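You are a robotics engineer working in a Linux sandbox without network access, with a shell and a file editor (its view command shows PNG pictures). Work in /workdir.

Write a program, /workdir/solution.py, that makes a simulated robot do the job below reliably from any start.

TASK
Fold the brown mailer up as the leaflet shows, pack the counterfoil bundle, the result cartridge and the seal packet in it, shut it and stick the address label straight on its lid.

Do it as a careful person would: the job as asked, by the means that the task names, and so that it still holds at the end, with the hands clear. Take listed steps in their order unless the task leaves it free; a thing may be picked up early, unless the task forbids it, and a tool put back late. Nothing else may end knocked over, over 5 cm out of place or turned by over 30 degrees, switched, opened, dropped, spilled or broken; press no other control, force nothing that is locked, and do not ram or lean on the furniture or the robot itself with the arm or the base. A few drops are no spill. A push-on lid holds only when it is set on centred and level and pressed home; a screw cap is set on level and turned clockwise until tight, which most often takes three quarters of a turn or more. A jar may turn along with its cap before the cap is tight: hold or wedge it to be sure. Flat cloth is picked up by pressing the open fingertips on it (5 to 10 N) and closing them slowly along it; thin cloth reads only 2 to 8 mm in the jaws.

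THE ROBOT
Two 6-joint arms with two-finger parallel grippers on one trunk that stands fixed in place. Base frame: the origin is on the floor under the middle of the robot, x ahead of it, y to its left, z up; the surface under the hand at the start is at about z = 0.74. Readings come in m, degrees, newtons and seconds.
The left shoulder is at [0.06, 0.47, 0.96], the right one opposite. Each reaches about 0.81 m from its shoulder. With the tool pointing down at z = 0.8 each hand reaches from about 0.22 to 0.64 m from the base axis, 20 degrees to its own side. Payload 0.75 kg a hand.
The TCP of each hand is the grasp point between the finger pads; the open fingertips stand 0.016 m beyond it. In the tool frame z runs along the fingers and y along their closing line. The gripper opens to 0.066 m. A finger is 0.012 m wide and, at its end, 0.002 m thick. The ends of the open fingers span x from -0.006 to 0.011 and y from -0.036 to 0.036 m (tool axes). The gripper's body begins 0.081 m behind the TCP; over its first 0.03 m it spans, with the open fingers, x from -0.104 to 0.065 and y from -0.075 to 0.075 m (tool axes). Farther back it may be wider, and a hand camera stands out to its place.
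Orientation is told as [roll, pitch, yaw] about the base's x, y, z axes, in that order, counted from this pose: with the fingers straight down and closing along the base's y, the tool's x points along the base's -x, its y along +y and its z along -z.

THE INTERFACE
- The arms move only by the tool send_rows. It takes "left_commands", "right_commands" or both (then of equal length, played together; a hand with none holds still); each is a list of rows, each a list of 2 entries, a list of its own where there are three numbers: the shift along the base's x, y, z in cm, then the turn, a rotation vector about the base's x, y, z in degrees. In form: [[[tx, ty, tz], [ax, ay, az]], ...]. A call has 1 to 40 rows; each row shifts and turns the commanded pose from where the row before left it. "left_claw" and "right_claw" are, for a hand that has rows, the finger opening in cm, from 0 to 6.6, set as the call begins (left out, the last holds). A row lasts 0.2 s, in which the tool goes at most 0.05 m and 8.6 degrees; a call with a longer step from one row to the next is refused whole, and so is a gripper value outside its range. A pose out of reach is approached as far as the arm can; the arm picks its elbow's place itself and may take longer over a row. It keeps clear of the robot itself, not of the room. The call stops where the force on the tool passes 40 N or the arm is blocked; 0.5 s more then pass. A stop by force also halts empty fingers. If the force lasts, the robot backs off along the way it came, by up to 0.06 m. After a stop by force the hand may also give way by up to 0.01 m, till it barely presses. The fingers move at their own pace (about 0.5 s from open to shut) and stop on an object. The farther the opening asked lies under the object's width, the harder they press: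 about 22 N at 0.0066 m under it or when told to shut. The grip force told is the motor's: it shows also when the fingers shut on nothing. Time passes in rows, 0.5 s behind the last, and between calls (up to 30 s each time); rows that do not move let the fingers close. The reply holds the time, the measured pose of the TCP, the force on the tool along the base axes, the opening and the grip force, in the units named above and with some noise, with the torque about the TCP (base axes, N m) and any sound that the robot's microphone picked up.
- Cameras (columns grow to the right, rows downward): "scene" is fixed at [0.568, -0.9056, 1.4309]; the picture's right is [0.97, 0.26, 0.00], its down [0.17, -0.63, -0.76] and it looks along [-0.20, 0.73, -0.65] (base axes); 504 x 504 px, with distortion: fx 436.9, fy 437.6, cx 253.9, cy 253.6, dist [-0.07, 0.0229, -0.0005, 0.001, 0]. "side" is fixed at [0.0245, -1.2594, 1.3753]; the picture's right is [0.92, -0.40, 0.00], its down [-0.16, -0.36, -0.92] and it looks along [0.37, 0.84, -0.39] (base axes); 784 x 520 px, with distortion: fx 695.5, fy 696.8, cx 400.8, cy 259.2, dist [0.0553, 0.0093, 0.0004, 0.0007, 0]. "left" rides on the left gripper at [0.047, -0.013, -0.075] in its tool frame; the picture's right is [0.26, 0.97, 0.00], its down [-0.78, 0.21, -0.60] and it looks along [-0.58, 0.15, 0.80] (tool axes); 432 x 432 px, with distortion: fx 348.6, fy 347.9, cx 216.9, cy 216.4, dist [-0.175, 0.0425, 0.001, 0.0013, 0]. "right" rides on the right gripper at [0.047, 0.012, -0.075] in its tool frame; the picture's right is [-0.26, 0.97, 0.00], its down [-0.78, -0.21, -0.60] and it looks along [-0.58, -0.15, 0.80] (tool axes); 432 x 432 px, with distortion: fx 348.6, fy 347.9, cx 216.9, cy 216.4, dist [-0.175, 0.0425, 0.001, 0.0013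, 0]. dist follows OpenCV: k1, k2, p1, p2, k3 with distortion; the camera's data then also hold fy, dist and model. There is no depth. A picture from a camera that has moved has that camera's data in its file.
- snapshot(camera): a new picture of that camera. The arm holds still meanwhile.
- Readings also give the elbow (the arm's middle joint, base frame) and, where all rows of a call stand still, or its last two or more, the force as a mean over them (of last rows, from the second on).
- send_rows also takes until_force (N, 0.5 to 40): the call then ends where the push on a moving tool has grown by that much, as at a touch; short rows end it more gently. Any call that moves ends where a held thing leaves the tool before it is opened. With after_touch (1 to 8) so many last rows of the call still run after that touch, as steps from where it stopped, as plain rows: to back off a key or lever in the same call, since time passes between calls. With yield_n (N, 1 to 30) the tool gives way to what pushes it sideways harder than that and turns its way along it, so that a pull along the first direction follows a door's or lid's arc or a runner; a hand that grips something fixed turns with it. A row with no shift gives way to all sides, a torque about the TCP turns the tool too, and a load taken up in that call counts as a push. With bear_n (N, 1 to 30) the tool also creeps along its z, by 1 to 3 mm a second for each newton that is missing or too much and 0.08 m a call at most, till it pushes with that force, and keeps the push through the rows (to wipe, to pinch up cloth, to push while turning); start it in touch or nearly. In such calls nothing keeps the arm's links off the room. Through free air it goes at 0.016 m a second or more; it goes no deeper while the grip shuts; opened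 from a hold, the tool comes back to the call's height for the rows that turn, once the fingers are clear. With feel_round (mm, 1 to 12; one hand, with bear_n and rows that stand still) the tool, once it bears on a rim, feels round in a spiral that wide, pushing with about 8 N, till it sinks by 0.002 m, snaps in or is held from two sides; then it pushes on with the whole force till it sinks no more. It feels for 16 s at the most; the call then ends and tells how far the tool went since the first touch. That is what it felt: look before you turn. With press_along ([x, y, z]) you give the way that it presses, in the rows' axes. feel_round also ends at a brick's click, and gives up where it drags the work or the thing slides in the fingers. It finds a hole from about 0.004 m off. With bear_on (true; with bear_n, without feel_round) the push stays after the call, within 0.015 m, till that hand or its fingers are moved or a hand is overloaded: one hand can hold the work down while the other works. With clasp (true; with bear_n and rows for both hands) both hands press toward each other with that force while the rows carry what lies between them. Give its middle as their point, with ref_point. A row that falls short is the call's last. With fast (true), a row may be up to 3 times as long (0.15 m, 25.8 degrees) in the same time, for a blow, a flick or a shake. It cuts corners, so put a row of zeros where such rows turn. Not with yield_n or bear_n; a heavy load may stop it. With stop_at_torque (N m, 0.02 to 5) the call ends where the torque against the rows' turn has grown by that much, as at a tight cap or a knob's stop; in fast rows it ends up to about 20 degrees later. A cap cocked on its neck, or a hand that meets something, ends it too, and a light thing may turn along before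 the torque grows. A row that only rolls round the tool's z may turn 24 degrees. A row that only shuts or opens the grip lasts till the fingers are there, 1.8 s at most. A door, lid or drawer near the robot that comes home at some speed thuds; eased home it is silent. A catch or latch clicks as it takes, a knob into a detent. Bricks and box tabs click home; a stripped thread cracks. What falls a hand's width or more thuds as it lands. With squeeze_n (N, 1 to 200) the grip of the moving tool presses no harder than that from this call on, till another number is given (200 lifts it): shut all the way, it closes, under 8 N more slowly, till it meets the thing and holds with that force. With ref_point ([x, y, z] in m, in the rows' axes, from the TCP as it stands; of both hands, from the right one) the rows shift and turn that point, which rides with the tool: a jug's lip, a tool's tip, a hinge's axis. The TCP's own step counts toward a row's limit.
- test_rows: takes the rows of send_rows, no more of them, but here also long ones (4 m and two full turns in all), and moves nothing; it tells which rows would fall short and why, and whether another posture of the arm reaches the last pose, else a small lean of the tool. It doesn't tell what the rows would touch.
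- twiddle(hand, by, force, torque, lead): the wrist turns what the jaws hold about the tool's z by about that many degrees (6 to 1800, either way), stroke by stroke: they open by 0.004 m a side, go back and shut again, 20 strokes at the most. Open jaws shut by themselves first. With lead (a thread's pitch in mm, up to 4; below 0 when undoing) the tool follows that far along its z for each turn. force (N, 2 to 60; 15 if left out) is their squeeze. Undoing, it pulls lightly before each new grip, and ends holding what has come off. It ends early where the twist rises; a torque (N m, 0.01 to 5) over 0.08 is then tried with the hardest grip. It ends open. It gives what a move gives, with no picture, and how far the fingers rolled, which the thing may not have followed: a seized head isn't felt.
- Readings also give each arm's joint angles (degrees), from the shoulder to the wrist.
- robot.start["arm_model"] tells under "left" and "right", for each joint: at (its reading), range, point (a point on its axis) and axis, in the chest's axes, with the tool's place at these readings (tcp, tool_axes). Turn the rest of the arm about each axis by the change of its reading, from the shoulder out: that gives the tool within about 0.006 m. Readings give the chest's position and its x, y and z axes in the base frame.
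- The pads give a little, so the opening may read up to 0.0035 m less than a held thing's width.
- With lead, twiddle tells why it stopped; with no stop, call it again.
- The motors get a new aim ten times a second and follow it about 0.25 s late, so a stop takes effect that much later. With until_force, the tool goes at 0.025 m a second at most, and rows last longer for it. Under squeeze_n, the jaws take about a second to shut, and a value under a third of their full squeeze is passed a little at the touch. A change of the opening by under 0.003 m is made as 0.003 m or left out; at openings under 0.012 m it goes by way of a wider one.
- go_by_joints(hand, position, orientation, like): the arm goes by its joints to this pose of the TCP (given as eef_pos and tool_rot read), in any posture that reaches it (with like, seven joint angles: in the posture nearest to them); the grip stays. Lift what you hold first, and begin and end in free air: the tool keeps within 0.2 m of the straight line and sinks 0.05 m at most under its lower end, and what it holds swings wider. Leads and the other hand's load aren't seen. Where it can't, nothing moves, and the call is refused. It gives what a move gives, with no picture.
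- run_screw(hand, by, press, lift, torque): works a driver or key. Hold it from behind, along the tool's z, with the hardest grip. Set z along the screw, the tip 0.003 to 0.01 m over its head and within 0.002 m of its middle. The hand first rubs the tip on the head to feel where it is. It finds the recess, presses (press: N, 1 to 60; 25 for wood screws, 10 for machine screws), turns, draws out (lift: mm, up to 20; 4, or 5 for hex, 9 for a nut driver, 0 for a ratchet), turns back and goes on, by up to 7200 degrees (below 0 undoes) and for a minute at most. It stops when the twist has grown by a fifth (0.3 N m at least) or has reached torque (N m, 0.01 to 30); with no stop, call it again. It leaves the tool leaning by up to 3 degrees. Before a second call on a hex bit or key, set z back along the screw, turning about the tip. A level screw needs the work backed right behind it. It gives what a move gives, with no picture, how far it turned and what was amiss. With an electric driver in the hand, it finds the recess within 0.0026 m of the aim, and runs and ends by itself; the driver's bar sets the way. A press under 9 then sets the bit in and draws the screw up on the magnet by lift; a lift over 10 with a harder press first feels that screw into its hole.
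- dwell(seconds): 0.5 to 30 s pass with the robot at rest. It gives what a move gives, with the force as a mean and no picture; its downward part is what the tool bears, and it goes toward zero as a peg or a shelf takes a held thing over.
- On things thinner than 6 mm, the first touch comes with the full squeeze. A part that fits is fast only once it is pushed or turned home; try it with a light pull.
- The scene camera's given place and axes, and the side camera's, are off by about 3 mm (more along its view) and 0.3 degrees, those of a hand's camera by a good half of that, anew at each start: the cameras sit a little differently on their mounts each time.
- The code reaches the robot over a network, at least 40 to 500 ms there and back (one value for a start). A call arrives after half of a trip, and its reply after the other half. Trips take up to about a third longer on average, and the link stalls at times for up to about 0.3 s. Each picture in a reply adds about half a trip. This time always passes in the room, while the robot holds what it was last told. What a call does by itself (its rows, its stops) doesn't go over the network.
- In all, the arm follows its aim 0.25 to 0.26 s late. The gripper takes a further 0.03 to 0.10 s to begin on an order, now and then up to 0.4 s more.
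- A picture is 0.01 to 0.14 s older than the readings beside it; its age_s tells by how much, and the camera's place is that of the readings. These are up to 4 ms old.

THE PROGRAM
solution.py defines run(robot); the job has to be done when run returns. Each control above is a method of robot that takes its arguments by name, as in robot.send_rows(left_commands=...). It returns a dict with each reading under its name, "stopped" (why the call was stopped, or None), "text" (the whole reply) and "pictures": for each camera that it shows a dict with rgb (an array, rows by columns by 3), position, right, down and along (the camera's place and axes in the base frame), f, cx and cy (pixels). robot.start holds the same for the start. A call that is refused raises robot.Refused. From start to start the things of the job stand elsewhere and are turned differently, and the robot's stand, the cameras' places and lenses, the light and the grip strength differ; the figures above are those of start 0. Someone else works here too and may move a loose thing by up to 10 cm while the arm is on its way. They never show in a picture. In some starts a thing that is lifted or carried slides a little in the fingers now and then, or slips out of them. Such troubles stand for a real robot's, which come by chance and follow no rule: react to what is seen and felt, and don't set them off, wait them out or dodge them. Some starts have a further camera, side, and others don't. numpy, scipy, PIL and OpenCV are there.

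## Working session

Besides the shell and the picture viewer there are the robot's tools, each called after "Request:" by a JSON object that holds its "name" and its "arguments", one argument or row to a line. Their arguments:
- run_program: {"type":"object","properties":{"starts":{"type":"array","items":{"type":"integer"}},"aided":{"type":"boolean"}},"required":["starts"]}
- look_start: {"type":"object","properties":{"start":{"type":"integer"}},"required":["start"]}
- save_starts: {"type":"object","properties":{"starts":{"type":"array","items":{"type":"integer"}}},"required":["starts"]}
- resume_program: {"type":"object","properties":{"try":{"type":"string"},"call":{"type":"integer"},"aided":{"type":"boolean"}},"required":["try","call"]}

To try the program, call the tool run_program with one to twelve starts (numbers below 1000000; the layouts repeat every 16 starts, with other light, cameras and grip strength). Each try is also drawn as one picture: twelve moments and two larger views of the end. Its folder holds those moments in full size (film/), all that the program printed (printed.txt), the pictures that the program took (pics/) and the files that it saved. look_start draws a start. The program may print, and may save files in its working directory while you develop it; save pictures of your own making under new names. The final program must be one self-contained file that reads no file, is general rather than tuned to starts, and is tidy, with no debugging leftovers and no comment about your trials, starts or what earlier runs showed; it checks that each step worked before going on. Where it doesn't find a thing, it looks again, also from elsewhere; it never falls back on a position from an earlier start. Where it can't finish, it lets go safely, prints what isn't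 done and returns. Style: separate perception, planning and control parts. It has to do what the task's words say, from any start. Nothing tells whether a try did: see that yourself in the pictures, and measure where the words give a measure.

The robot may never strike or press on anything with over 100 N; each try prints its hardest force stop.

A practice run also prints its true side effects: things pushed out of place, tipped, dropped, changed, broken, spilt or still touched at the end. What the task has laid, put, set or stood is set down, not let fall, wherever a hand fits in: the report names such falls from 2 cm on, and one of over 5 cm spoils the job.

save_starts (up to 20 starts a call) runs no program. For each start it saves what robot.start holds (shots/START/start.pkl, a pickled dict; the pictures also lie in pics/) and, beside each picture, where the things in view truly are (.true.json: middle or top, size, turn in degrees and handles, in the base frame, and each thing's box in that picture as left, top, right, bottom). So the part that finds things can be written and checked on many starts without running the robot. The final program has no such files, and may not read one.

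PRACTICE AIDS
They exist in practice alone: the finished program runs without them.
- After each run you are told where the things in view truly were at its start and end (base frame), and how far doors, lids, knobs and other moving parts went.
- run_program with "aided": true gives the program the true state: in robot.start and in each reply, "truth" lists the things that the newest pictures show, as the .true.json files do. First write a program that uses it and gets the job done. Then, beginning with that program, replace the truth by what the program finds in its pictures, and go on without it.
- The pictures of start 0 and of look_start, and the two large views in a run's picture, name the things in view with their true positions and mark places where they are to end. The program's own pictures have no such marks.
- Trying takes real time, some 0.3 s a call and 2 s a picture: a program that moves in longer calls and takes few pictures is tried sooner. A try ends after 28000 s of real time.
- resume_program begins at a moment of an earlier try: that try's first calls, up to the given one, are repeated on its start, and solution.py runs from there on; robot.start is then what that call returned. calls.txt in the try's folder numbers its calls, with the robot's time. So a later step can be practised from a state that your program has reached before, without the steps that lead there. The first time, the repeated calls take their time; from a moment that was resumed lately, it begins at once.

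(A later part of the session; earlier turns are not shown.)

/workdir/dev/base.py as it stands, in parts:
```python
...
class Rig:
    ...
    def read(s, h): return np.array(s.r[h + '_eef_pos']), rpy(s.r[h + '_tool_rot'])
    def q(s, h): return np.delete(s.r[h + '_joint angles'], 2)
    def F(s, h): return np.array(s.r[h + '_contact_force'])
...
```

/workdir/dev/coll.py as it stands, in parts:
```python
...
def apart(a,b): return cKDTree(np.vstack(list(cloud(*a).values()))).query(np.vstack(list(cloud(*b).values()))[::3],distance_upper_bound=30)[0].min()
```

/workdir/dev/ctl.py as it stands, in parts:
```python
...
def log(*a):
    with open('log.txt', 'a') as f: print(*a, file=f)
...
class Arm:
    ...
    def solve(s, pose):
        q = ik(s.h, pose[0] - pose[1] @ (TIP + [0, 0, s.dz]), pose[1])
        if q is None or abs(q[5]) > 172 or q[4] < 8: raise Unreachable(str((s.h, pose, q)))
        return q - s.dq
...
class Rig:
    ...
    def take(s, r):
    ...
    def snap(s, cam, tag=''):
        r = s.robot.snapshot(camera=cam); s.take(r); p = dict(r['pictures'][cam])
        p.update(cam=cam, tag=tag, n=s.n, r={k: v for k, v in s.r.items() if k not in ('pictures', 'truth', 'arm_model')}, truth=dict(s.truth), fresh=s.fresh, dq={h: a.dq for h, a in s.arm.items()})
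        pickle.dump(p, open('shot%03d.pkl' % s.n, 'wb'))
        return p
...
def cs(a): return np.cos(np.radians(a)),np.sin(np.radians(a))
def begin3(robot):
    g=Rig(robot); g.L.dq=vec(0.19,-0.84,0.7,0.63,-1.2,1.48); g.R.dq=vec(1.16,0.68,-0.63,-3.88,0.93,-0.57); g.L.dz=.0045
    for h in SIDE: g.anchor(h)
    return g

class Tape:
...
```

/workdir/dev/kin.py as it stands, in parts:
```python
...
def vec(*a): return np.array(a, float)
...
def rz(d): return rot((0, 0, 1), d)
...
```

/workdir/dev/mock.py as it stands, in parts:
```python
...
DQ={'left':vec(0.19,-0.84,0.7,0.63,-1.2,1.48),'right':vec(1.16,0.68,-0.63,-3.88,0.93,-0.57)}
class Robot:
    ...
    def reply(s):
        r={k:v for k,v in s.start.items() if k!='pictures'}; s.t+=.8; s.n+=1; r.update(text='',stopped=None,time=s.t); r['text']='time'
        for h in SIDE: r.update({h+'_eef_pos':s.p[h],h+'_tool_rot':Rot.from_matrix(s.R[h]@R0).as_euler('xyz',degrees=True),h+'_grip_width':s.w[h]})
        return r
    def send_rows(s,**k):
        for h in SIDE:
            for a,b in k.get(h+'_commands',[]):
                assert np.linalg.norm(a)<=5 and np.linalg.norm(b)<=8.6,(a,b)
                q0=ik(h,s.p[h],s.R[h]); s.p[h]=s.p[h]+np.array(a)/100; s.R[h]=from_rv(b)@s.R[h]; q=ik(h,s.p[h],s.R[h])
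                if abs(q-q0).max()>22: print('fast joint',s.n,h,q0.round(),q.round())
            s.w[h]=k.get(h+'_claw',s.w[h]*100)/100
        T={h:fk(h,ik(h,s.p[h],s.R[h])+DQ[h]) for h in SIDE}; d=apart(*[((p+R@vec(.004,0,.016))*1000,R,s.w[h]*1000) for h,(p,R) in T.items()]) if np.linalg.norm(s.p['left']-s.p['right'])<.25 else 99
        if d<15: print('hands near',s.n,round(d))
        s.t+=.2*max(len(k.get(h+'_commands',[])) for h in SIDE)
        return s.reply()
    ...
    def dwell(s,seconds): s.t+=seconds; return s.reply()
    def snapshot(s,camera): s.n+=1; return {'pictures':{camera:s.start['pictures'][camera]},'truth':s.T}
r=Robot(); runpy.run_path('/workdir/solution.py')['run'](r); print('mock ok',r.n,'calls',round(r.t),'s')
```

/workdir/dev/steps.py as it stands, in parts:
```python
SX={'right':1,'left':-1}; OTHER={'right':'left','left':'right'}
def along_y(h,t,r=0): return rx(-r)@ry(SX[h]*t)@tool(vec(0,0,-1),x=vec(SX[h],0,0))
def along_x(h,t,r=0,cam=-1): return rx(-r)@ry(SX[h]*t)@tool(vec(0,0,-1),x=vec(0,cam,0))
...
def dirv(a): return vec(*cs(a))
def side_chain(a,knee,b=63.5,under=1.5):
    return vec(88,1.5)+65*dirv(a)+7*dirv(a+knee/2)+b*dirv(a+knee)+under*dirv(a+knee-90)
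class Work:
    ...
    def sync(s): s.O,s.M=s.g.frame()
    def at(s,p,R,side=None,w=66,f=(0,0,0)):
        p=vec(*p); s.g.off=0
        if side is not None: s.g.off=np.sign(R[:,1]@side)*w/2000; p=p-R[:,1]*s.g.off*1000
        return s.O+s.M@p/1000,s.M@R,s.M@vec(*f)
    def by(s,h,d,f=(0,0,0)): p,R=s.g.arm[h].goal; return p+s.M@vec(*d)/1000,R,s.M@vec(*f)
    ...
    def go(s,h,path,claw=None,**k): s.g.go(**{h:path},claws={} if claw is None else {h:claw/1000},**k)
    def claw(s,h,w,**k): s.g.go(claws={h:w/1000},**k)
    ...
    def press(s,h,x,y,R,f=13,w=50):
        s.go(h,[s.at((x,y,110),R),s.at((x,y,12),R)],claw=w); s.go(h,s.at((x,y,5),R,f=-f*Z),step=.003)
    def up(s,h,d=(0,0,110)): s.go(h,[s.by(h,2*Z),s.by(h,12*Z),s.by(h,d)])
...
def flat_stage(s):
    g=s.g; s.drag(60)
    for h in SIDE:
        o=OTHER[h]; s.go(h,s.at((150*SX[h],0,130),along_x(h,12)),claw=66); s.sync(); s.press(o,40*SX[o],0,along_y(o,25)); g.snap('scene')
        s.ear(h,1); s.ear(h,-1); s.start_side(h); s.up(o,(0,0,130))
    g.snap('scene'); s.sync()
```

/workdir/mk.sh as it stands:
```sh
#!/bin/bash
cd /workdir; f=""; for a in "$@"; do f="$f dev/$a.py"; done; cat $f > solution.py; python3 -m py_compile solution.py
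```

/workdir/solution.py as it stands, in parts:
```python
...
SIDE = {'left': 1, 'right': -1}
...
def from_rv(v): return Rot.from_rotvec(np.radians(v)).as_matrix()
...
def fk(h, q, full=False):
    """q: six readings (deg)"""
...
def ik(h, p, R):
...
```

```bash
cd /workdir; ./lg
```

```text
73 side 60 |R 121,-18,118 e4,2,-1 F4,-4,0 w66 | riw=8 row=63 rwt=19
74 rest |R 207,-20,50 e0,1,-1 F0,0,3 w66 | riw=4 row=28 rwt=11
75 side 60 |R 121,-19,117 e3,1,-2 F4,-4,1 w66 | riw=8 row=64 rwt=18
76 held |R 120,-19,117 e3,1,-2 F4,-4,1 w66 | 
77 rest |R 208,-20,52 e1,0,1 F0,1,3 w66 | riw=4 row=35 rwt=11
86 side 60 |R 121,-20,117 e4,0,-2 F4,-4,0 w66 | riw=6 row=65 rwt=16
87 rest |R 207,-21,49 e1,-1,-2 F0,1,3 w66 | riw=4 row=35 rwt=11
88 later |R 206,-21,49 e1,-1,-2 F0,0,2 w66 | box=393,-1,741,-89
91 back 75 |R 92,-74,37 e0,0,0 F-6,4,-3 w66 | rfe=75
92 rest |R 61,-75,39 e0,-1,1 F-6,4,-3 w66 | 
93 back 55 |R 104,-74,32 e1,0,0 F-5,3,-3 w66 | rfe=54
94 rest |R 61,-74,39 e0,0,1 F-6,3,-2 w66 | rfe=69
95 back 55 |R 103,-74,32 e-1,1,1 F-5,4,-2 w66 | rfe=56
96 held |R 103,-74,32 e-1,0,1 F-5,4,-3 w66 | 
97 rest |R 62,-75,40 e1,-1,2 F-5,3,-3 w66 | rfe=69
98 back 20 |R 117,-74,15 e0,0,0 F-1,0,3 w66 | rfe=19 riw=3 row=27 rwt=10
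99 rest |R 61,-74,39 e0,-1,1 F-5,3,-3 w66 | rfe=50
100 fwd 110 |R 76,-73,35 e3,1,-1 F5,-3,1 w66 | rfe=105
101 rest |R 128,-74,32 e1,0,0 F-5,4,-3 w66 | rfe=70
102 fwd 110 |R 76,-73,35 e3,1,0 F5,-3,1 w66 | rfe=106
103 held |R 76,-73,35 e3,1,0 F5,-4,1 w66 | 
104 rest |R 128,-74,32 e1,0,0 F-5,4,-3 w66 | rfe=70
105 fwd 150 |R 56,-73,21 e2,1,0 F5,-2,2 w66 | rfe=148
106 rest |R 128,-73,33 e1,0,1 F-5,3,-3 w66 | rfe=74
```

```bash
cd /workdir; cat > dev/e16.py <<'E'
@guard
def run(robot):
    g=begin3(Tape(robot,28,68)); s=Work(g); st=g.state; flat_stage(s)
    s.press('left',-30,0,along_y('left',25),w=40); h='right'; s.sync()
    dw=lambda t:g.take(g.robot.dwell(seconds=t))
    s.go(h,[s.at((85,-84,130),along_x(h,10)),s.at((85,-84,35),along_x(h,10))]); g.snap(h)
    def fwd(a): c,n=cs(a); return s.at((85+36*c+1.5*n,-84,1.5+36*n-1.5*c),along_x(h,10),X)
    def back(a): c,n=cs(a); return s.at((85+36*c-1.5*n,-84,1.5+36*n+1.5*c),along_x(h,-5),-X)
    mid=s.at((90,-84,35),along_x(h,5)); A=lambda:g.truth['right front ear']['now']
    for P,a,wait in ((fwd,125,0),(fwd,125,30),(fwd,150,30),(back,80,0),(back,60,0),(fwd,100,0),(fwd,120,0),(fwd,135,0),(fwd,150,0),(back,10,0),(fwd,70,0),(fwd,90,0),(fwd,90,0),(fwd,110,0),(fwd,130,0)):
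        a0=A(); s.go(h,[P(b) for b in np.linspace(a0,a,5)],step=.01,hold=3); top=A()
        if wait: dw(wait)
        s.go(h,[P(b) for b in np.linspace(a,a0,5)]+[s.at((85+36*cs(a0)[0],-84,33),along_x(h,5))],step=.01); r=A(); dw(4); log(top,wait,'->',r,A())
    s.up(h)
    R=along_x(h,25); F=lambda p:s.at((p[0],-20,p[1]),R,X); S=lambda a:F(side_chain(a,.5*a)-9*dirv(max(65,1.5*a)))
    s.go(h,[F((235,130)),F((235,60))]); g.snap('scene'); A=lambda:[g.truth['right '+n]['now'] for n in ('outer wall','wall top','inner wall')]
    for top,wait in ((60,0),(60,0),(60,0),(60,3),(60,10),(60,30),(80,0),(80,0),(80,30)):
        s.go(h,[S(a) for a in np.linspace(25,top,5)],step=.015); t=A()
        if wait: dw(wait)
        s.go(h,[S(a) for a in np.linspace(top,20,5)],step=.015); log(t,wait,'->',A())
E
./mk.sh kin ctl steps e16
```

```text
(no output)
```

Request:
{"name": "resume_program", "arguments": {
  "try": "028_start3",
  "call": 68,
  "aided": true
}}

```text
start 3: the program ran to its end; ended at 499 s after 76 calls; force stops 0; side effects: returns box is still touched; returns box right inner is still touched; picture: runs/031_start3/film.png
truly, at the start (base frame, m): brown mailer middle [0.337, -0.001, 0.741], turned -89.0 degrees; counterfoil bundle middle [0.413, 0.277, 0.748], turned 15.0 degrees; brown mailer inside top [0.341, -0.001, 0.743], turned -89.0 degrees; result cartridge middle [0.472, 0.382, 0.748], turned -10.0 degrees; seal packet middle [0.528, 0.241, 0.748], turned 38.0 degrees; address label middle [0.43, -0.353, 0.815], turned -99.0 degrees; brown mailer left inner wall middle [0.334, 0.191, 0.741], turned to -0.0 degrees (shut 90.0, open 0.0); brown mailer right front ear middle [0.255, -0.11, 0.741], turned to -0.0 degrees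 (shut 90.0, open 0.0); brown mailer front wall middle [0.253, -0.002, 0.741], turned to -0.0 degrees (shut 90.0, open 0.0); brown mailer right outer wall middle [0.338, -0.122, 0.741], turned to -0.0 degrees (shut 90.0, open 0.0); brown mailer left wall top middle [0.335, 0.156, 0.741], turned to -0.0 degrees (shut 90.0, open 0.0); brown mailer right wall top middle [0.338, -0.158, 0.741], turned to -0.0 degrees (shut 90.0, open 0.0); brown mailer right inner wall middle [0.339, -0.193, 0.741], turned to -0.0 degrees (shut 90.0, open 0.0); brown mailer right back ear middle [0.42, -0.108, 0.741], turned to 0.0 degrees (shut 90.0, open 0.0); brown mailer left outer wall middle [0.335, 0.12, 0.741], turned to -0.0 degrees (shut 90.0, open 0.0); brown mailer left back ear middle [0.418, 0.107, 0.741], turned to 0.0 degrees (shut 90.0, open 0.0)
truly, at the end (base frame, m): brown mailer middle [0.394, -0.001, 0.741], turned -89.0 degrees; counterfoil bundle middle [0.409, 0.283, 0.748], turned 18.0 degrees; brown mailer inside top [0.398, -0.001, 0.743], turned -89.0 degrees; result cartridge middle [0.472, 0.382, 0.748], turned -10.0 degrees; seal packet middle [0.528, 0.241, 0.748], turned 38.0 degrees; address label middle [0.43, -0.353, 0.815], turned -99.0 degrees; brown mailer right inner wall middle [0.395, -0.153, 0.822], turned to 3.8 degrees (shut 90.0, open 0.0); brown mailer right wall top middle [0.395, -0.136, 0.792], turned to 11.3 degrees (shut 90.0, open 0.0); brown mailer left outer wall middle [0.392, 0.117, 0.755], turned to 23.9 degrees (shut 90.0, open 0.0); brown mailer front wall middle [0.31, -0.002, 0.741], turned to 0.0 degrees (shut 90.0, open 0.0); brown mailer right outer wall middle [0.395, -0.112, 0.765], turned to 46.4 degrees (shut 90.0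, open 0.0); brown mailer left front ear middle [0.31, 0.084, 0.764], turned to 88.9 degrees (shut 90.0, open 0.0); brown mailer back wall middle [0.478, 0.0, 0.741], turned to 0.0 degrees (shut 90.0, open 0.0); brown mailer left back ear middle [0.475, 0.086, 0.764], turned to 88.0 degrees (shut 90.0, open 0.0); brown mailer right front ear middle [0.312, -0.098, 0.761], turned to 60.6 degrees (shut 90.0, open 0.0); brown mailer left inner wall middle [0.392, 0.178, 0.791], turned to 2.9 degrees (shut 90.0, open 0.0)
truly, parts that move: brown mailer left inner wall turns from 90 (shut) to 0 (open) degrees: -0 at the start, -0 to 3 on the way, 2.9 at the end; brown mailer right front ear turns from 90 (shut) to 0 (open) degrees: -0 at the start, -0 to 149.2 on the way, 60.6 at the end; brown mailer front wall turns from 90 (shut) to 0 (open) degrees: -0 at the start, -0 to -0 on the way, 0 at the end; brown mailer right outer wall turns from 90 (shut) to 0 (open) degrees: -0 at the start, -0 to 86.6 on the way, 46.4 at the end; brown mailer left wall top turns from 90 (shut) to 0 (open) degrees: -0 at the start, -0 to 10.6 on the way, 10.5 at the end; brown mailer right wall top turns from 90 (shut) to 0 (open) degrees: -0 at the start, -0 to 19.2 on the way, 11.3 at the end; brown mailer right inner wall turns from 90 (shut) to 0 (open) degrees: -0 at the start, -0 to 8.4 on the way, 3.8 at the end; brown mailer right back ear turns from 90 (shut) to 0 (open) degrees: 0 at the start, 0 to 88.2 on the way, 88.1 at the end
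```

```bash
cd /workdir; ./lg
```

```text
122.8 0 -> 88.8 88.8
122.1 30 -> 88.8 88.8
149.1 30 -> 88.8 88.8
78.7 0 -> 78.6 78.6
59.8 0 -> 68.9 68.9
96.1 0 -> 88.8 88.8
117.6 0 -> 88.8 88.8
135.0 0 -> 88.8 88.8
149.0 0 -> 88.8 88.8
9.9 0 -> 42.9 44.0
71.7 0 -> 60.7 60.7
85.2 0 -> 60.7 60.7
86.6 0 -> 60.7 60.7
106.9 0 -> 60.7 60.7
128.8 0 -> 60.7 60.7
[60.1, 19.2, 8.4] 0 -> [27.5, 11.3, 3.9]
[61.4, 18.2, 7.8] 0 -> [29.0, 11.3, 3.9]
[61.3, 17.9, 7.6] 0 -> [30.0, 11.3, 3.9]
[61.6, 16.9, 7.0] 3 -> [32.4, 11.3, 3.9]
[62.4, 17.0, 7.0] 10 -> [33.6, 11.3, 3.9]
[62.7, 16.3, 6.6] 30 -> [33.9, 11.4, 3.9]
[84.6, 18.4, 7.9] 0 -> [39.6, 11.4, 3.9]
[86.2, 16.3, 6.5] 0 -> [42.5, 11.4, 3.9]
[86.6, 15.7, 6.1] 30 -> [46.4, 11.3, 3.8]
```

```bash
cd /workdir
cat > dev/e17.py <<'E'
def roll(s,h,y0=-5,r=0,cam=-1):
    sx=SX[h]; g=s.g
    B=lambda p,t,w,f=0*Z:s.at((sx*p[0],y0,p[1]),along_x(h,t,r,cam),-sx*X,w,f)
    def poke(a): k=max(15,.45*a); return B(side_chain(a,k)-13*dirv(max(84,a+k))+(2.5,0),30,30)
    s.go(h,[B((235,130),30,30),B((235,50),30,30),poke(20)],claw=30); s.go(h,[poke(a) for a in (30,40,50,60,70,80,88)],step=.012); s.st('poked')
    for k,b,t,m in ((55,50,30,4),(70,50,30,3),(90,48,30,2),(105,46,26,1),(120,44,21,0),(135,42,16,0),(147,40,11,0),(158,40,7,0),(168,40,3,0)):
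        p=side_chain(90,k,b); w=min(66,(89.5+m-p[0])/cs(t)[0])
        s.go(h,B(p,t,w),claw=w,step=.006); s.st('knee %d'%k)
    s.go(h,s.at((sx*84.5,y0,24),along_x(h,0,r,cam)),claw=0,hold=3); s.st('shut')
    g.snap('scene'); g.snap(h)
    s.go(h,s.by(h,-2*Z,-8*Z)); s.st('down'); s.go(h,s.by(h,2*Z))
    s.claw(h,20); s.st('open'); s.claw(h,50); s.st('open'); s.up(h)
@guard
def run(robot):
    g=begin3(Tape(robot,28,68)); s=Work(g); st=g.state; flat_stage(s)
    s.press('left',-45,0,along_y('left',30),w=40); s.sync(); g.snap('scene')
    roll(s,'right'); st('end'); g.snap('scene')
E
./mk.sh kin ctl steps e17; python3 dev/mock.py | tail -5
```

```text
hands near 142 14
hands near 146 11
hands near 147 11
hands near 148 11
mock ok 151 calls 330 s
```

Request:
{"name": "resume_program", "arguments": {
  "try": "028_start3",
  "call": 68,
  "aided": true
}}

```text
start 3: the program ran to its end; ended at 182 s after 23 calls; force stops 0; side effects: returns box is still touched; returns box right inner is still touched; picture: runs/032_start3/film.png
truly, at the start (base frame, m): brown mailer middle [0.337, -0.001, 0.741], turned -89.0 degrees; counterfoil bundle middle [0.413, 0.277, 0.748], turned 15.0 degrees; brown mailer inside top [0.341, -0.001, 0.743], turned -89.0 degrees; result cartridge middle [0.472, 0.382, 0.748], turned -10.0 degrees; seal packet middle [0.528, 0.241, 0.748], turned 38.0 degrees; address label middle [0.43, -0.353, 0.815], turned -99.0 degrees; brown mailer left inner wall middle [0.334, 0.191, 0.741], turned to -0.0 degrees (shut 90.0, open 0.0); brown mailer right front ear middle [0.255, -0.11, 0.741], turned to -0.0 degrees (shut 90.0, open 0.0); brown mailer front wall middle [0.253, -0.002, 0.741], turned to -0.0 degrees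 (shut 90.0, open 0.0); brown mailer right outer wall middle [0.338, -0.122, 0.741], turned to -0.0 degrees (shut 90.0, open 0.0); brown mailer left wall top middle [0.335, 0.156, 0.741], turned to -0.0 degrees (shut 90.0, open 0.0); brown mailer right wall top middle [0.338, -0.158, 0.741], turned to -0.0 degrees (shut 90.0, open 0.0); brown mailer right inner wall middle [0.339, -0.193, 0.741], turned to -0.0 degrees (shut 90.0, open 0.0); brown mailer right back ear middle [0.42, -0.108, 0.741], turned to 0.0 degrees (shut 90.0, open 0.0); brown mailer left outer wall middle [0.335, 0.12, 0.741], turned to -0.0 degrees (shut 90.0, open 0.0); brown mailer left back ear middle [0.418, 0.107, 0.741], turned to 0.0 degrees (shut 90.0, open 0.0)
truly, at the end (base frame, m): brown mailer middle [0.393, 0.0, 0.741], turned -89.0 degrees; counterfoil bundle middle [0.409, 0.283, 0.748], turned 18.0 degrees; brown mailer inside top [0.397, 0.0, 0.743], turned -89.0 degrees; result cartridge middle [0.472, 0.382, 0.748], turned -10.0 degrees; seal packet middle [0.528, 0.241, 0.748], turned 38.0 degrees; address label middle [0.43, -0.353, 0.815], turned -99.0 degrees; brown mailer right inner wall middle [0.394, -0.068, 0.842], turned to 3.4 degrees (shut 90.0, open 0.0); brown mailer left outer wall middle [0.391, 0.118, 0.755], turned to 23.9 degrees (shut 90.0, open 0.0); brown mailer right wall top middle [0.394, -0.08, 0.81], turned to 10.9 degrees (shut 90.0, open 0.0); brown mailer left front ear middle [0.309, 0.084, 0.764], turned to 88.9 degrees (shut 90.0, open 0.0); brown mailer left back ear middle [0.474, 0.086, 0.764], turned to 88.1 degrees (shut 90.0, open 0.0); brown mailer left wall top middle [0.391, 0.15, 0.77], turned to 10.6 degrees (shut 90.0, open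 0.0); brown mailer front wall middle [0.31, -0.002, 0.742], turned to 0.0 degrees (shut 90.0, open 0.0); brown mailer back wall middle [0.477, 0.001, 0.742], turned to 0.0 degrees (shut 90.0, open 0.0); brown mailer right outer wall middle [0.395, -0.085, 0.774], turned to 96.4 degrees (shut 90.0, open 0.0); brown mailer left inner wall middle [0.39, 0.178, 0.791], turned to 3.0 degrees (shut 90.0, open 0.0)
truly, parts that move: brown mailer left inner wall turns from 90 (shut) to 0 (open) degrees: -0 at the start, -0 to 3 on the way, 3 at the end; brown mailer right front ear turns from 90 (shut) to 0 (open) degrees: -0 at the start, -0 to 88.8 on the way, 88.8 at the end; brown mailer front wall turns from 90 (shut) to 0 (open) degrees: -0 at the start, -0 to -0 on the way, 0 at the end; brown mailer right outer wall turns from 90 (shut) to 0 (open) degrees: -0 at the start, -0 to 139.3 on the way, 96.4 at the end; brown mailer left wall top turns from 90 (shut) to 0 (open) degrees: -0 at the start, -0 to 10.6 on the way, 10.6 at the end; brown mailer right wall top turns from 90 (shut) to 0 (open) degrees: -0 at the start, -0 to 20.2 on the way, 10.9 at the end; brown mailer right inner wall turns from 90 (shut) to 0 (open) degrees: -0 at the start, -0 to 9 on the way, 3.4 at the end; brown mailer right back ear turns from 90 (shut) to 0 (open) degrees: 0 at the start, 0 to 88.2 on the way, 88.2 at the end
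```

```bash
cd /workdir; ./lg
```

```text
73 poked |R 64,-3,113 e3,2,-1 F4,-4,1 w30 | riw=9 row=92 rwt=20
74 knee 55 |R 46,-4,102 e1,1,0 F3,-4,3 w56 | riw=8 row=104 rwt=19
75 knee 70 |R 38,-4,91 e1,1,0 F3,-4,3 w64 | row=112 rwt=18
76 knee 90 |R 34,-4,74 e-1,1,1 F0,-1,4 w64 | riw=7 row=121
77 knee 105 |R 38,-4,61 e1,1,0 F3,-4,3 w59 | riw=6 row=129 rwt=15
78 knee 120 |R 43,-5,49 e0,0,0 F4,-4,3 w50 | riw=4 row=135 rwt=12
79 knee 135 |R 52,-4,41 e1,1,0 F4,-4,3 w40 | row=136
80 knee 147 |R 61,-4,36 e2,1,0 F5,-5,2 w32 | row=133 rwt=11
81 knee 158 |R 66,-5,32 e1,0,0 F4,-4,2 w25 | row=132
82 knee 168 |R 73,-4,28 e2,1,0 F5,-4,1 w18 | row=126
83 shut |R 83,-5,26 e-2,0,2 F4,-4,3 w0 | riw=6 row=112 rwt=15
86 down |R 81,-7,22 e-2,-2,0 F1,-2,10 w0 | riw=7 row=114 rwt=16 box=393,-1,741,-89
88 open |R 84,-4,26 e1,1,2 F-1,1,-3 w20 | riw=4 row=126 rwt=11
89 open |R 88,-3,27 e4,2,3 F2,0,-2 w49 | row=139 box=393,0,741,-89
90 end |R 86,-5,134 e1,0,0 F-1,1,-3 w50 | riw=3 row=96
```

```bash
cd /workdir
python3 - <<'E'
s=open('dev/e17.py').read()
s=s[:s.index('@guard')]+'''
def raise_wall(s,h,sy,top,r0,r1,u=38,v=15):
    def P(a,C=0,u=u,T=1):
        c,n=cs(a); d=vec(0,sy*(v*c-u*n),v*n+u*c); rho=np.hypot(u,v); tau=12*min(a,7+.45*a)*T
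        return s.at(vec(85*SX[h],51.5*sy,1.5)+d,along_x(h,0,np.interp(a,(0,30),(r0,r1)),1),f=(-C*d+tau/rho*np.cross(X*sy,d))/rho)
    s.sync(); s.go(h,[P(0,u=110),P(0)],claw=30); s.claw(h,0,squeeze_n=15); s.st('pinched')
    s.go(h,P(0,12))
    for a in np.linspace(0,top,7)[1:]:
        s.go(h,[P(b,np.interp(b,(45,90),(12,6))) for b in (a-8,a)],step=.003); s.st(round(a))
    return P
@guard
def run(robot):
    g=begin3(Tape(robot,28,68)); s=Work(g); st=g.state; flat_stage(s); h='left'
    P=raise_wall(s,h,-1,98,-20,5); s.go(h,[P(a,3,T=(a-45)/50) for a in (85,70,55,45)]); s.claw(h,30); s.up(h); st('rest')
    P=raise_wall(s,h,1,88,0,-20); g.snap('scene'); s.sync()
    roll(s,'right',-12,-8,1); st('end'); g.snap('scene')
'''
s=s.replace('side_chain(a,k)-13*dirv(max(84,a+k))+(2.5,0),30,30)','side_chain(a,k)-13*dirv(max(86,a+k))+(2.5,0),28,30)').replace('),30,30)','),28,30)').replace(',30,4)',',28,4)').replace(',30,3)',',28,3)').replace(',30,2)',',28,2)')
open('dev/e17.py','w').write(s)
E
./mk.sh kin ctl steps e17; python3 dev/mock.py | tail -5; tail -4 tmp/mock/log.txt
```

```text
hands near 46 10
hands near 106 11
mock ok 151 calls 345 s
<run_path>.Unreachable: ('right', (array([ 0.3569, -0.1697,  0.8376]), array([[ 0.9901,  0.0807,  0.1147],
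       [ 0.0173, -0.8817,  0.4715],
       [ 0.1392, -0.4649, -0.8744]]), array([0., 0., 0.])), array([ 36.5087,  12.6077, 122.934 ,  41.9015,  27.7333, 178.7818]))
```

```bash
cd /workdir; sed -i 's/along_x(h,t,r,cam),-sx\*X,w,f)/along_x(h,t,r,cam)@rz(sx*max(0,t-18)*np.interp(p[0],(60,200),(.4,1.6))),-sx*X,w,f)/; s/-12,-8,1/-15,-3,1/' dev/e17.py; ./mk.sh kin ctl steps e17; python3 dev/mock.py | tail -5; tail -2 tmp/mock/log.txt
```

```text
hands near 46 10
hands near 106 11
mock ok 150 calls 337 s
       [-0.0789, -0.4651, -0.8817]]), array([0., 0., 0.])), array([ 27.6564,  18.5942, 128.7694,  56.5607,  28.5521, 172.1819]))
```

```bash
cd /workdir; python3 - <<'E'
s=open('dev/e17.py').read()
s=s.replace("B((235,130),28,30),B((235,50),28,30),poke(20)]","B((205,150),28,30),B((205,75),28,30),poke(32)]").replace("(30,40,50,60","(40,50,60")
s=s.replace("; h='left'\n","""; h='right'
    s.press('left',-30,0,along_y('left',25),w=40); R=along_x(h,25); F=lambda p:s.at((p[0],-20,p[1]),R,X); S=lambda a:F(side_chain(a,.4*a)-9*dirv(max(65,1.4*a)))
    s.go(h,[F((235,130)),F((235,60))]+[S(a) for a in (25,45,65,85,95,85,65,45)]+[F((235,150))],step=.015); s.st('side'); h='left'; s.up(h)
""")
open('dev/e17.py','w').write(s)
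E
./mk.sh kin ctl steps e17; python3 dev/mock.py | tail -5; tail -2 tmp/mock/log.txt
```

```text
hands near 46 10
hands near 106 11
mock ok 154 calls 352 s
       [-0.0789, -0.4651, -0.8817]]), array([0., 0., 0.])), array([  28.4274,   14.4181,  127.8277,   49.6054,   31.278 , -179.0727]))
```

```bash
cd /workdir; python3 - <<'E'
s=open('dev/e17.py').read()
s=s.replace("B((205,150),28,30),B((205,75),28,30),poke(32)]","B((150,170),22,30),B((150,120),22,30),poke(60)]").replace("(40,50,60,70","(70")
s=s.replace("+(2.5,0),28,30)","+(2.5,0),22,30)").replace("k=max(15,.45*a)","k=20")
s=s.replace("s.press('left',-30,0,along_y('left',25),w=40)","s.press('left',-55,0,along_y('left',30),w=40)").replace("S=lambda a:F(side_chain(a,.4*a)-9*dirv(max(65,1.4*a)))","S=lambda a:F(side_chain(a,.3*a)-12*dirv(max(65,1.3*a)))")
s=s.replace("(25,45,65,85,95,85,65,45)]+[F((235,150))]","(25,45,65,85,100,115,130,145,130,115,100,85,65)]+[F((150,170))]")
open('dev/e17.py','w').write(s)
E
./mk.sh kin ctl steps e17; python3 dev/mock.py | tail -5; tail -2 tmp/mock/log.txt
```

```text
hands near 46 10
hands near 106 11
hands near 130 1
mock ok 175 calls 385 s
173 open |R 76,-9,45 e-9,6,21 F0,0,0 w50 | 
174 end |R 79,-13,155 e-6,2,21 F0,0,0 w50 | 
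```

```bash
cd /workdir; python3 - <<'E'
s=open('dev/e17.py').read()
s=s.replace("F=lambda p:s.at((p[0],-20,p[1]),R,X)","F=lambda p:s.at((p[0],-20,p[1]),R,X,12)").replace("+[F((150,170))],step=.015","+[F((150,170))],claw=12,step=.015").replace("side_chain(a,.3*a)-12*dirv","side_chain(a,.3*a)-np.interp(a,(70,130),(12,50))*dirv")
open('dev/e17.py','w').write(s)
s=open('dev/mock.py').read()
a=s.index("        for h in SIDE:\n            for a,b in k.get"); b=s.index("        s.t+=.2*max")
s=s[:a]+'''        for h in SIDE: s.w[h]=k.get(h+'_claw',s.w[h]*100)/100
        d=99
        for i in range(max(len(k.get(h+'_commands',[])) for h in SIDE)):
            for h in SIDE:
                if h+'_commands' not in k: continue
                a,b=k[h+'_commands'][i]
                assert np.linalg.norm(a)<=5 and np.linalg.norm(b)<=8.6,(a,b)
                q0=ik(h,s.p[h],s.R[h]); s.p[h]=s.p[h]+np.array(a)/100; s.R[h]=from_rv(b)@s.R[h]; q=ik(h,s.p[h],s.R[h])
                if abs(q-q0).max()>22: print('fast joint',s.n,h,q0.round(),q.round())
            if i%2==0 and np.linalg.norm(s.p['left']-s.p['right'])<.25:
                T={h:fk(h,ik(h,s.p[h],s.R[h])+DQ[h]) for h in SIDE}; d=min(d,apart(*[((p+R@vec(.004,0,.016))*1000,R,s.w[h]*1000) for h,(p,R) in T.items()]))
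        if d<8: print('hands near',s.n,round(d))
'''+s[b:]
s=s.replace("r=Robot(); runpy.run_path('/workdir/solution.py')['run'](r)","r=Robot(); G=runpy.run_path('/workdir/solution.py'); G['STIFF'][:]=1e9; G['Arm'].sag=G['Arm'].band=lambda s,q:np.zeros(6); G['run'](r)")
open('dev/mock.py','w').write(s)
E
./mk.sh kin ctl steps e17; python3 dev/mock.py | tail -5; tail -2 tmp/mock/log.txt
```

```text
hands near 70 2
mock ok 115 calls 247 s
113 open |R 84,-15,24 e0,0,0 F0,0,0 w50 | 
114 end |R 85,-15,134 e0,0,0 F0,0,0 w50 | 
```

```bash
cd /workdir; sed -i "s/s.press('left',-55,0,along_y('left',30),w=40)/s.press('left',-45,-10,along_x('left',38),w=12,f=12)/" dev/e17.py; ./mk.sh kin ctl steps e17; python3 dev/mock.py | tail -5
```

```text
mock ok 115 calls 253 s
```

Request:
{"name": "resume_program", "arguments": {
  "try": "028_start3",
  "call": 68,
  "aided": true
}}

```text
start 3: the program ran to its end; ended at 240 s after 47 calls; force stops 0; side effects: returns box left back ear is still touched; returns box right inner is still touched; picture: runs/033_start3/film.png
truly, at the start (base frame, m): brown mailer middle [0.337, -0.001, 0.741], turned -89.0 degrees; counterfoil bundle middle [0.413, 0.277, 0.748], turned 15.0 degrees; brown mailer inside top [0.341, -0.001, 0.743], turned -89.0 degrees; result cartridge middle [0.472, 0.382, 0.748], turned -10.0 degrees; seal packet middle [0.528, 0.241, 0.748], turned 38.0 degrees; address label middle [0.43, -0.353, 0.815], turned -99.0 degrees; brown mailer left inner wall middle [0.334, 0.191, 0.741], turned to -0.0 degrees (shut 90.0, open 0.0); brown mailer right front ear middle [0.255, -0.11, 0.741], turned to -0.0 degrees (shut 90.0, open 0.0); brown mailer front wall middle [0.253, -0.002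, 0.741], turned to -0.0 degrees (shut 90.0, open 0.0); brown mailer right outer wall middle [0.338, -0.122, 0.741], turned to -0.0 degrees (shut 90.0, open 0.0); brown mailer left wall top middle [0.335, 0.156, 0.741], turned to -0.0 degrees (shut 90.0, open 0.0); brown mailer right wall top middle [0.338, -0.158, 0.741], turned to -0.0 degrees (shut 90.0, open 0.0); brown mailer right inner wall middle [0.339, -0.193, 0.741], turned to -0.0 degrees (shut 90.0, open 0.0); brown mailer right back ear middle [0.42, -0.108, 0.741], turned to 0.0 degrees (shut 90.0, open 0.0); brown mailer left outer wall middle [0.335, 0.12, 0.741], turned to -0.0 degrees (shut 90.0, open 0.0); brown mailer left back ear middle [0.418, 0.107, 0.741], turned to 0.0 degrees (shut 90.0, open 0.0)
truly, at the end (base frame, m): brown mailer middle [0.384, 0.011, 0.742], turned -88.0 degrees; counterfoil bundle middle [0.409, 0.283, 0.748], turned 18.0 degrees; brown mailer inside top [0.388, 0.011, 0.743], turned -88.0 degrees; result cartridge middle [0.472, 0.382, 0.748], turned -10.0 degrees; seal packet middle [0.528, 0.241, 0.748], turned 38.0 degrees; address label middle [0.43, -0.353, 0.815], turned -99.0 degrees; brown mailer left back ear middle [0.462, 0.099, 0.765], turned to 90.0 degrees (shut 90.0, open 0.0); brown mailer right inner wall middle [0.386, -0.058, 0.843], turned to 2.0 degrees (shut 90.0, open 0.0); brown mailer left outer wall middle [0.379, 0.13, 0.753], turned to 20.1 degrees (shut 90.0, open 0.0); brown mailer left wall top middle [0.378, 0.163, 0.766], turned to 9.8 degrees (shut 90.0, open 0.0); brown mailer right wall top middle [0.386, -0.068, 0.809], turned to 7.8 degrees (shut 90.0, open 0.0); brown mailer back wall middle [0.468, 0.014, 0.743], turned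 to 2.0 degrees (shut 90.0, open 0.0); brown mailer left inner wall middle [0.377, 0.193, 0.784], turned to 2.6 degrees (shut 90.0, open 0.0); brown mailer right outer wall middle [0.387, -0.073, 0.774], turned to 97.4 degrees (shut 90.0, open 0.0); brown mailer left lid wing middle [0.546, 0.118, 0.745], turned to -0.0 degrees (shut 90.0, open 0.0); brown mailer left front ear middle [0.298, 0.094, 0.764], turned to 86.8 degrees (shut 90.0, open 0.0)
truly, parts that move: brown mailer left inner wall turns from 90 (shut) to 0 (open) degrees: -0 at the start, -0 to 3 on the way, 2.6 at the end; brown mailer right front ear turns from 90 (shut) to 0 (open) degrees: -0 at the start, -0 to 88.8 on the way, 88.4 at the end; brown mailer front wall turns from 90 (shut) to 0 (open) degrees: -0 at the start, -0.2 to 9 on the way, 0.2 at the end; brown mailer right outer wall turns from 90 (shut) to 0 (open) degrees: -0 at the start, -0 to 137.9 on the way, 97.4 at the end; brown mailer left wall top turns from 90 (shut) to 0 (open) degrees: -0 at the start, -0 to 10.6 on the way, 9.8 at the end; brown mailer right wall top turns from 90 (shut) to 0 (open) degrees: -0 at the start, -2 to 20.3 on the way, 7.8 at the end; brown mailer right inner wall turns from 90 (shut) to 0 (open) degrees: -0 at the start, -3.7 to 8.1 on the way, 2 at the end; brown mailer right back ear turns from 90 (shut) to 0 (open) degrees: 0 at the start, 0 to 136.7 on the way, 88.5 at the end
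```

```bash
cd /workdir; ./lg
```

```text
72 side |R 149,-21,169 e0,0,-1 F-1,1,-4 w12 | low=18 lwt=10 row=69 rwt=13 box=394,-1,741,-89
75 pinched |L -86,-66,36 e-1,0,-4 F1,0,2 w2 | lfe=90 row=68 box=393,-1,742,-89
77 16 |L -86,-61,37 e-3,0,-5 F-3,-4,7 w2 | fw=9 box=399,0,741,-90
78 33 |L -84,-62,36 e-1,-6,-6 F-5,-8,12 w2 | lfe=92 low=19 box=405,0,742,-90
79 49 |L -84,-66,34 e1,-10,-4 F-4,-9,16 w2 | fw=4 box=415,-2,742,-90
80 65 |L -84,-66,27 e3,-14,-4 F-6,-10,18 w3 | fw=0 box=421,-4,742,-90
81 82 |L -84,-63,18 e4,-15,-4 F-5,-9,18 w2 | row=67 box=423,-5,742,-91
82 98 |L -84,-60,7 e4,-15,-4 F-3,-7,18 w3 | lfe=91 box=424,-5,742,-91
85 rest |L -84,-58,150 e0,-3,1 F1,0,-3 w30 | lfe=87 rfe=88 row=66 box=414,1,742,-89
87 pinched |L -81,68,37 e-3,1,-3 F0,-1,4 w2 | lbe=91 box=413,7,742,-89
89 15 |L -83,62,38 e-5,-2,-4 F5,8,6 w2 | bw=8 lbe=90 box=407,7,741,-88
90 29 |L -84,59,39 e-6,-1,-3 F6,7,7 w2 | bw=14 box=401,6,741,-88
91 44 |L -84,60,39 e-7,5,0 F5,8,8 w2 | bw=13 low=20 box=397,7,741,-87
92 59 |L -85,61,39 e-8,9,5 F4,8,10 w2 | bw=12 lbe=89 box=392,7,741,-87
93 73 |L -85,61,38 e-8,17,11 F0,7,18 w2 | bw=11 box=392,7,742,-87
94 88 |L -86,57,22 e-10,15,4 F2,7,18 w3 | bw=5 lbe=90 l=-1 box=387,9,742,-88
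97 poked |R 79,-16,122 e2,0,0 F4,-4,0 w30 | bw=4 lbe=89 row=89 box=386,9,742,-87
98 knee 55 |R 46,-16,101 e1,-1,-1 F1,-1,2 w55 | riw=5 row=106 rwt=16
99 knee 70 |R 37,-14,91 e0,1,0 F3,-3,3 w62 | rbe=113 riw=6 row=113 rwt=17
100 knee 90 |R 34,-13,75 e-1,2,2 F0,1,3 w62 | lbe=90 rbe=122 row=121 rwt=18
101 knee 105 |R 38,-14,62 e0,1,2 F3,-4,2 w59 | rbe=129 row=128 rwt=17
102 knee 120 |R 42,-15,51 e0,0,1 F4,-4,3 w50 | rbe=136 riw=4 row=135 rwt=15
103 knee 135 |R 52,-14,41 e1,1,1 F5,-3,2 w40 | rbe=137 row=136 rwt=13
104 knee 147 |R 59,-13,36 e1,2,0 F5,-3,1 w32 | rbe=136 row=134
105 knee 158 |R 66,-14,32 e1,1,1 F4,-4,1 w25 | rbe=132 row=131
106 knee 168 |R 73,-14,29 e2,2,1 F6,-4,2 w18 | rbe=126 row=125 rwt=14
107 shut |R 83,-16,26 e-1,0,2 F4,-4,3 w0 | rbe=111 riw=6 row=111 rwt=18
110 down |R 86,-18,15 e1,-2,-7 F2,0,2 w0 | rbe=115 riw=8 row=115 rwt=20
112 open |R 84,-15,26 e0,0,2 F-3,2,-3 w20 | rbe=126 riw=4 row=126 rwt=13
113 open |R 89,-11,27 e4,4,3 F-1,3,-2 w49 | bw=3 rbe=88 riw=-4 row=138 rwt=-2 box=385,10,742,-87
114 end |R 88,-13,135 e1,-1,1 F-1,1,-3 w50 | bw=2 riw=2 row=97 rwt=8 box=384,11,742,-88
```

```bash
cd /workdir
cat > dev/e17.py <<'E'
def twisted(s,h,make,R):
    for w in range(0,50,2):
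        pose=make(R@rz(SX[h]*w))
        try:
            if -167<s.g.arm[h].solve(pose)[5]<100: return pose
        except Unreachable: pass
def roll(s,h,y0=-5,r=0,cam=-1):
    sx=SX[h]; g=s.g
    B=lambda p,t,w,f=0*Z:twisted(s,h,lambda R:s.at((sx*p[0],y0,p[1]),R,-sx*X,w,f),along_x(h,t,r,cam))
    def poke(a): k=max(15,.3*a); return B(side_chain(a,k)-13*dirv(max(84,a+k))+(2.5,0),30,16)
    s.go(h,[B((235,130),30,16),B((235,50),30,16),poke(20)],claw=16); s.go(h,[poke(a) for a in (30,40,50,60,70,80,88)],step=.012); s.st('poked')
    for k,b,t,m in ((55,50,30,4),(70,50,30,3),(90,48,30,2),(105,46,26,1),(120,44,21,0),(135,42,16,0),(147,40,11,0),(158,40,7,0),(168,40,3,0)):
        p=side_chain(90,k,b); w=min(66,(89.5+m-p[0])/cs(t)[0])
        s.go(h,B(p,t,w),claw=w,step=.006); s.st('knee %d'%k)
        assert g.truth[h+' outer wall']['now']<115
    s.go(h,s.at((sx*84.5,y0,24),along_x(h,0,r,cam)),claw=0,hold=3); s.st('shut')
    g.snap('scene'); g.snap(h)
    s.go(h,s.by(h,-2*Z,-8*Z)); s.st('down'); s.go(h,s.by(h,2*Z))
    s.claw(h,20); s.st('open'); s.claw(h,50); s.st('open'); s.up(h)
def stroke(s,sy,a0,a1,r0,r1,v=10):
    g=s.g
    def P(h,a,f=0,up=0,u=40):
        c,n=cs(a); return s.at((85*SX[h],sy*(51.5+v*c-u*n),1.5+v*n+u*c+up),along_x(h,0,np.interp(a,(a0,a1),(r0,r1)),1),f=-f*Z)
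    both=lambda f,**k:g.go(**{h:f(h) for h in SIDE},**k)
    s.sync(); both(lambda h:[P(h,a0,0,70),P(h,a0)],claws={h:.03 for h in SIDE}); g.go(claws={h:0 for h in SIDE}); s.st('pinched')
    for a in np.linspace(a0,a1,4)[1:]:
        both(lambda h:[P(h,b,2+b/11) for b in (a-8,a)],step=.003,turn=3); s.st(round(a))
    return P,both
@guard
def run(robot):
    g=begin3(Tape(robot,28,68)); s=Work(g); st=g.state; flat_stage(s)
    g.go(**{h:s.at((170*SX[h],0,140),along_x(h,0)) for h in SIDE}); g.go(**{h:s.at((170*SX[h],0,140),along_x(h,0,0,1)) for h in SIDE},turn=8)
    for sy,a0,a1,r0,r1 in ((-1,0,55,-40,15),(-1,25,85,-40,20),(1,0,55,8,-45)):
        P,both=stroke(s,sy,a0,a1,r0,r1); a=.55*(a1-10); both(lambda h:[P(h,b) for b in np.linspace(a1,a,4)]); g.go(claws={h:.03 for h in SIDE}); both(lambda h:P(h,a,0,70)); st('rest')
    P,both=stroke(s,1,25,88,15,-22,12); s.go('left',P('left',88,14)); s.go('right',P('right',88)); s.claw('right',30); s.up('right'); st('one hand'); g.snap('scene'); s.sync()
    roll(s,'right',-15,-3,1); st('end'); g.snap('scene')
E
./mk.sh kin ctl steps e17; python3 dev/mock.py | tail -5; tail -3 tmp/mock/log.txt
```

```text
mock ok 124 calls 262 s
121 open |R 84,-15,24 e0,0,0 F0,0,0 w20 | 
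122 open |R 84,-15,24 e0,0,0 F0,0,0 w50 | 
123 end |R 85,-15,134 e0,0,0 F0,0,0 w50 | 
```

Request:
{"name": "resume_program", "arguments": {
  "try": "028_start3",
  "call": 68,
  "aided": true
}}

```text
start 3: the program ran to its end; ended at 247 s after 56 calls; force stops 0; side effects: none; picture: runs/034_start3/film.png
truly, at the start (base frame, m): brown mailer middle [0.337, -0.001, 0.741], turned -89.0 degrees; counterfoil bundle middle [0.413, 0.277, 0.748], turned 15.0 degrees; brown mailer inside top [0.341, -0.001, 0.743], turned -89.0 degrees; result cartridge middle [0.472, 0.382, 0.748], turned -10.0 degrees; seal packet middle [0.528, 0.241, 0.748], turned 38.0 degrees; address label middle [0.43, -0.353, 0.815], turned -99.0 degrees; brown mailer left inner wall middle [0.334, 0.191, 0.741], turned to -0.0 degrees (shut 90.0, open 0.0); brown mailer right front ear middle [0.255, -0.11, 0.741], turned to -0.0 degrees (shut 90.0, open 0.0); brown mailer front wall middle [0.253, -0.002, 0.741], turned to -0.0 degrees (shut 90.0, open 0.0); brown mailer right outer wall middle [0.338, -0.122, 0.741], turned to -0.0 degrees (shut 90.0, open 0.0); brown mailer left wall top middle [0.335, 0.156, 0.741], turned to -0.0 degrees (shut 90.0, open 0.0); brown mailer right wall top middle [0.338, -0.158, 0.741], turned to -0.0 degrees (shut 90.0, open 0.0); brown mailer right inner wall middle [0.339, -0.193, 0.741], turned to -0.0 degrees (shut 90.0, open 0.0); brown mailer right back ear middle [0.42, -0.108, 0.741], turned to 0.0 degrees (shut 90.0, open 0.0); brown mailer left outer wall middle [0.335, 0.12, 0.741], turned to -0.0 degrees (shut 90.0, open 0.0); brown mailer left back ear middle [0.418, 0.107, 0.741], turned to 0.0 degrees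 (shut 90.0, open 0.0)
truly, at the end (base frame, m): brown mailer middle [0.393, 0.0, 0.742], turned -89.0 degrees; counterfoil bundle middle [0.409, 0.283, 0.748], turned 18.0 degrees; brown mailer inside top [0.397, 0.0, 0.743], turned -89.0 degrees; result cartridge middle [0.472, 0.382, 0.748], turned -10.0 degrees; seal packet middle [0.528, 0.241, 0.748], turned 38.0 degrees; address label middle [0.43, -0.353, 0.815], turned -99.0 degrees; brown mailer left outer wall middle [0.391, 0.118, 0.755], turned to 24.0 degrees (shut 90.0, open 0.0); brown mailer left wall top middle [0.39, 0.151, 0.77], turned to 10.6 degrees (shut 90.0, open 0.0); brown mailer left front ear middle [0.309, 0.084, 0.764], turned to 88.9 degrees (shut 90.0, open 0.0); brown mailer left inner wall middle [0.39, 0.178, 0.791], turned to 3.0 degrees (shut 90.0, open 0.0); brown mailer left back ear middle [0.474, 0.087, 0.764], turned to 88.1 degrees (shut 90.0, open 0.0); brown mailer front wall middle [0.309, -0.001, 0.742], turned to 0.0 degrees (shut 90.0, open 0.0); brown mailer back wall middle [0.477, 0.001, 0.742], turned to -0.0 degrees (shut 90.0, open 0.0); brown mailer right inner wall middle [0.395, -0.177, 0.793], turned to 3.7 degrees (shut 90.0, open 0.0); brown mailer right wall top middle [0.395, -0.15, 0.771], turned to 11.1 degrees (shut 90.0, open 0.0); brown mailer right front ear middle [0.311, -0.087, 0.764], turned to 88.8 degrees (shut 90.0, open 0.0)
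truly, parts that move: brown mailer left inner wall turns from 90 (shut) to 0 (open) degrees: -0 at the start, -0 to 3 on the way, 3 at the end; brown mailer right front ear turns from 90 (shut) to 0 (open) degrees: -0 at the start, -0 to 88.8 on the way, 88.8 at the end; brown mailer front wall turns from 90 (shut) to 0 (open) degrees: -0 at the start, -0 to -0 on the way, 0 at the end; brown mailer right outer wall turns from 90 (shut) to 0 (open) degrees: -0 at the start, -0 to 25 on the way, 25 at the end; brown mailer left wall top turns from 90 (shut) to 0 (open) degrees: -0 at the start, -0 to 10.6 on the way, 10.6 at the end; brown mailer right wall top turns from 90 (shut) to 0 (open) degrees: -0 at the start, -0 to 11.1 on the way, 11.1 at the end; brown mailer right inner wall turns from 90 (shut) to 0 (open) degrees: -0 at the start, -0 to 3.7 on the way, 3.7 at the end; brown mailer right back ear turns from 90 (shut) to 0 (open) degrees: 0 at the start, 0 to 88.2 on the way, 88.2 at the end
```

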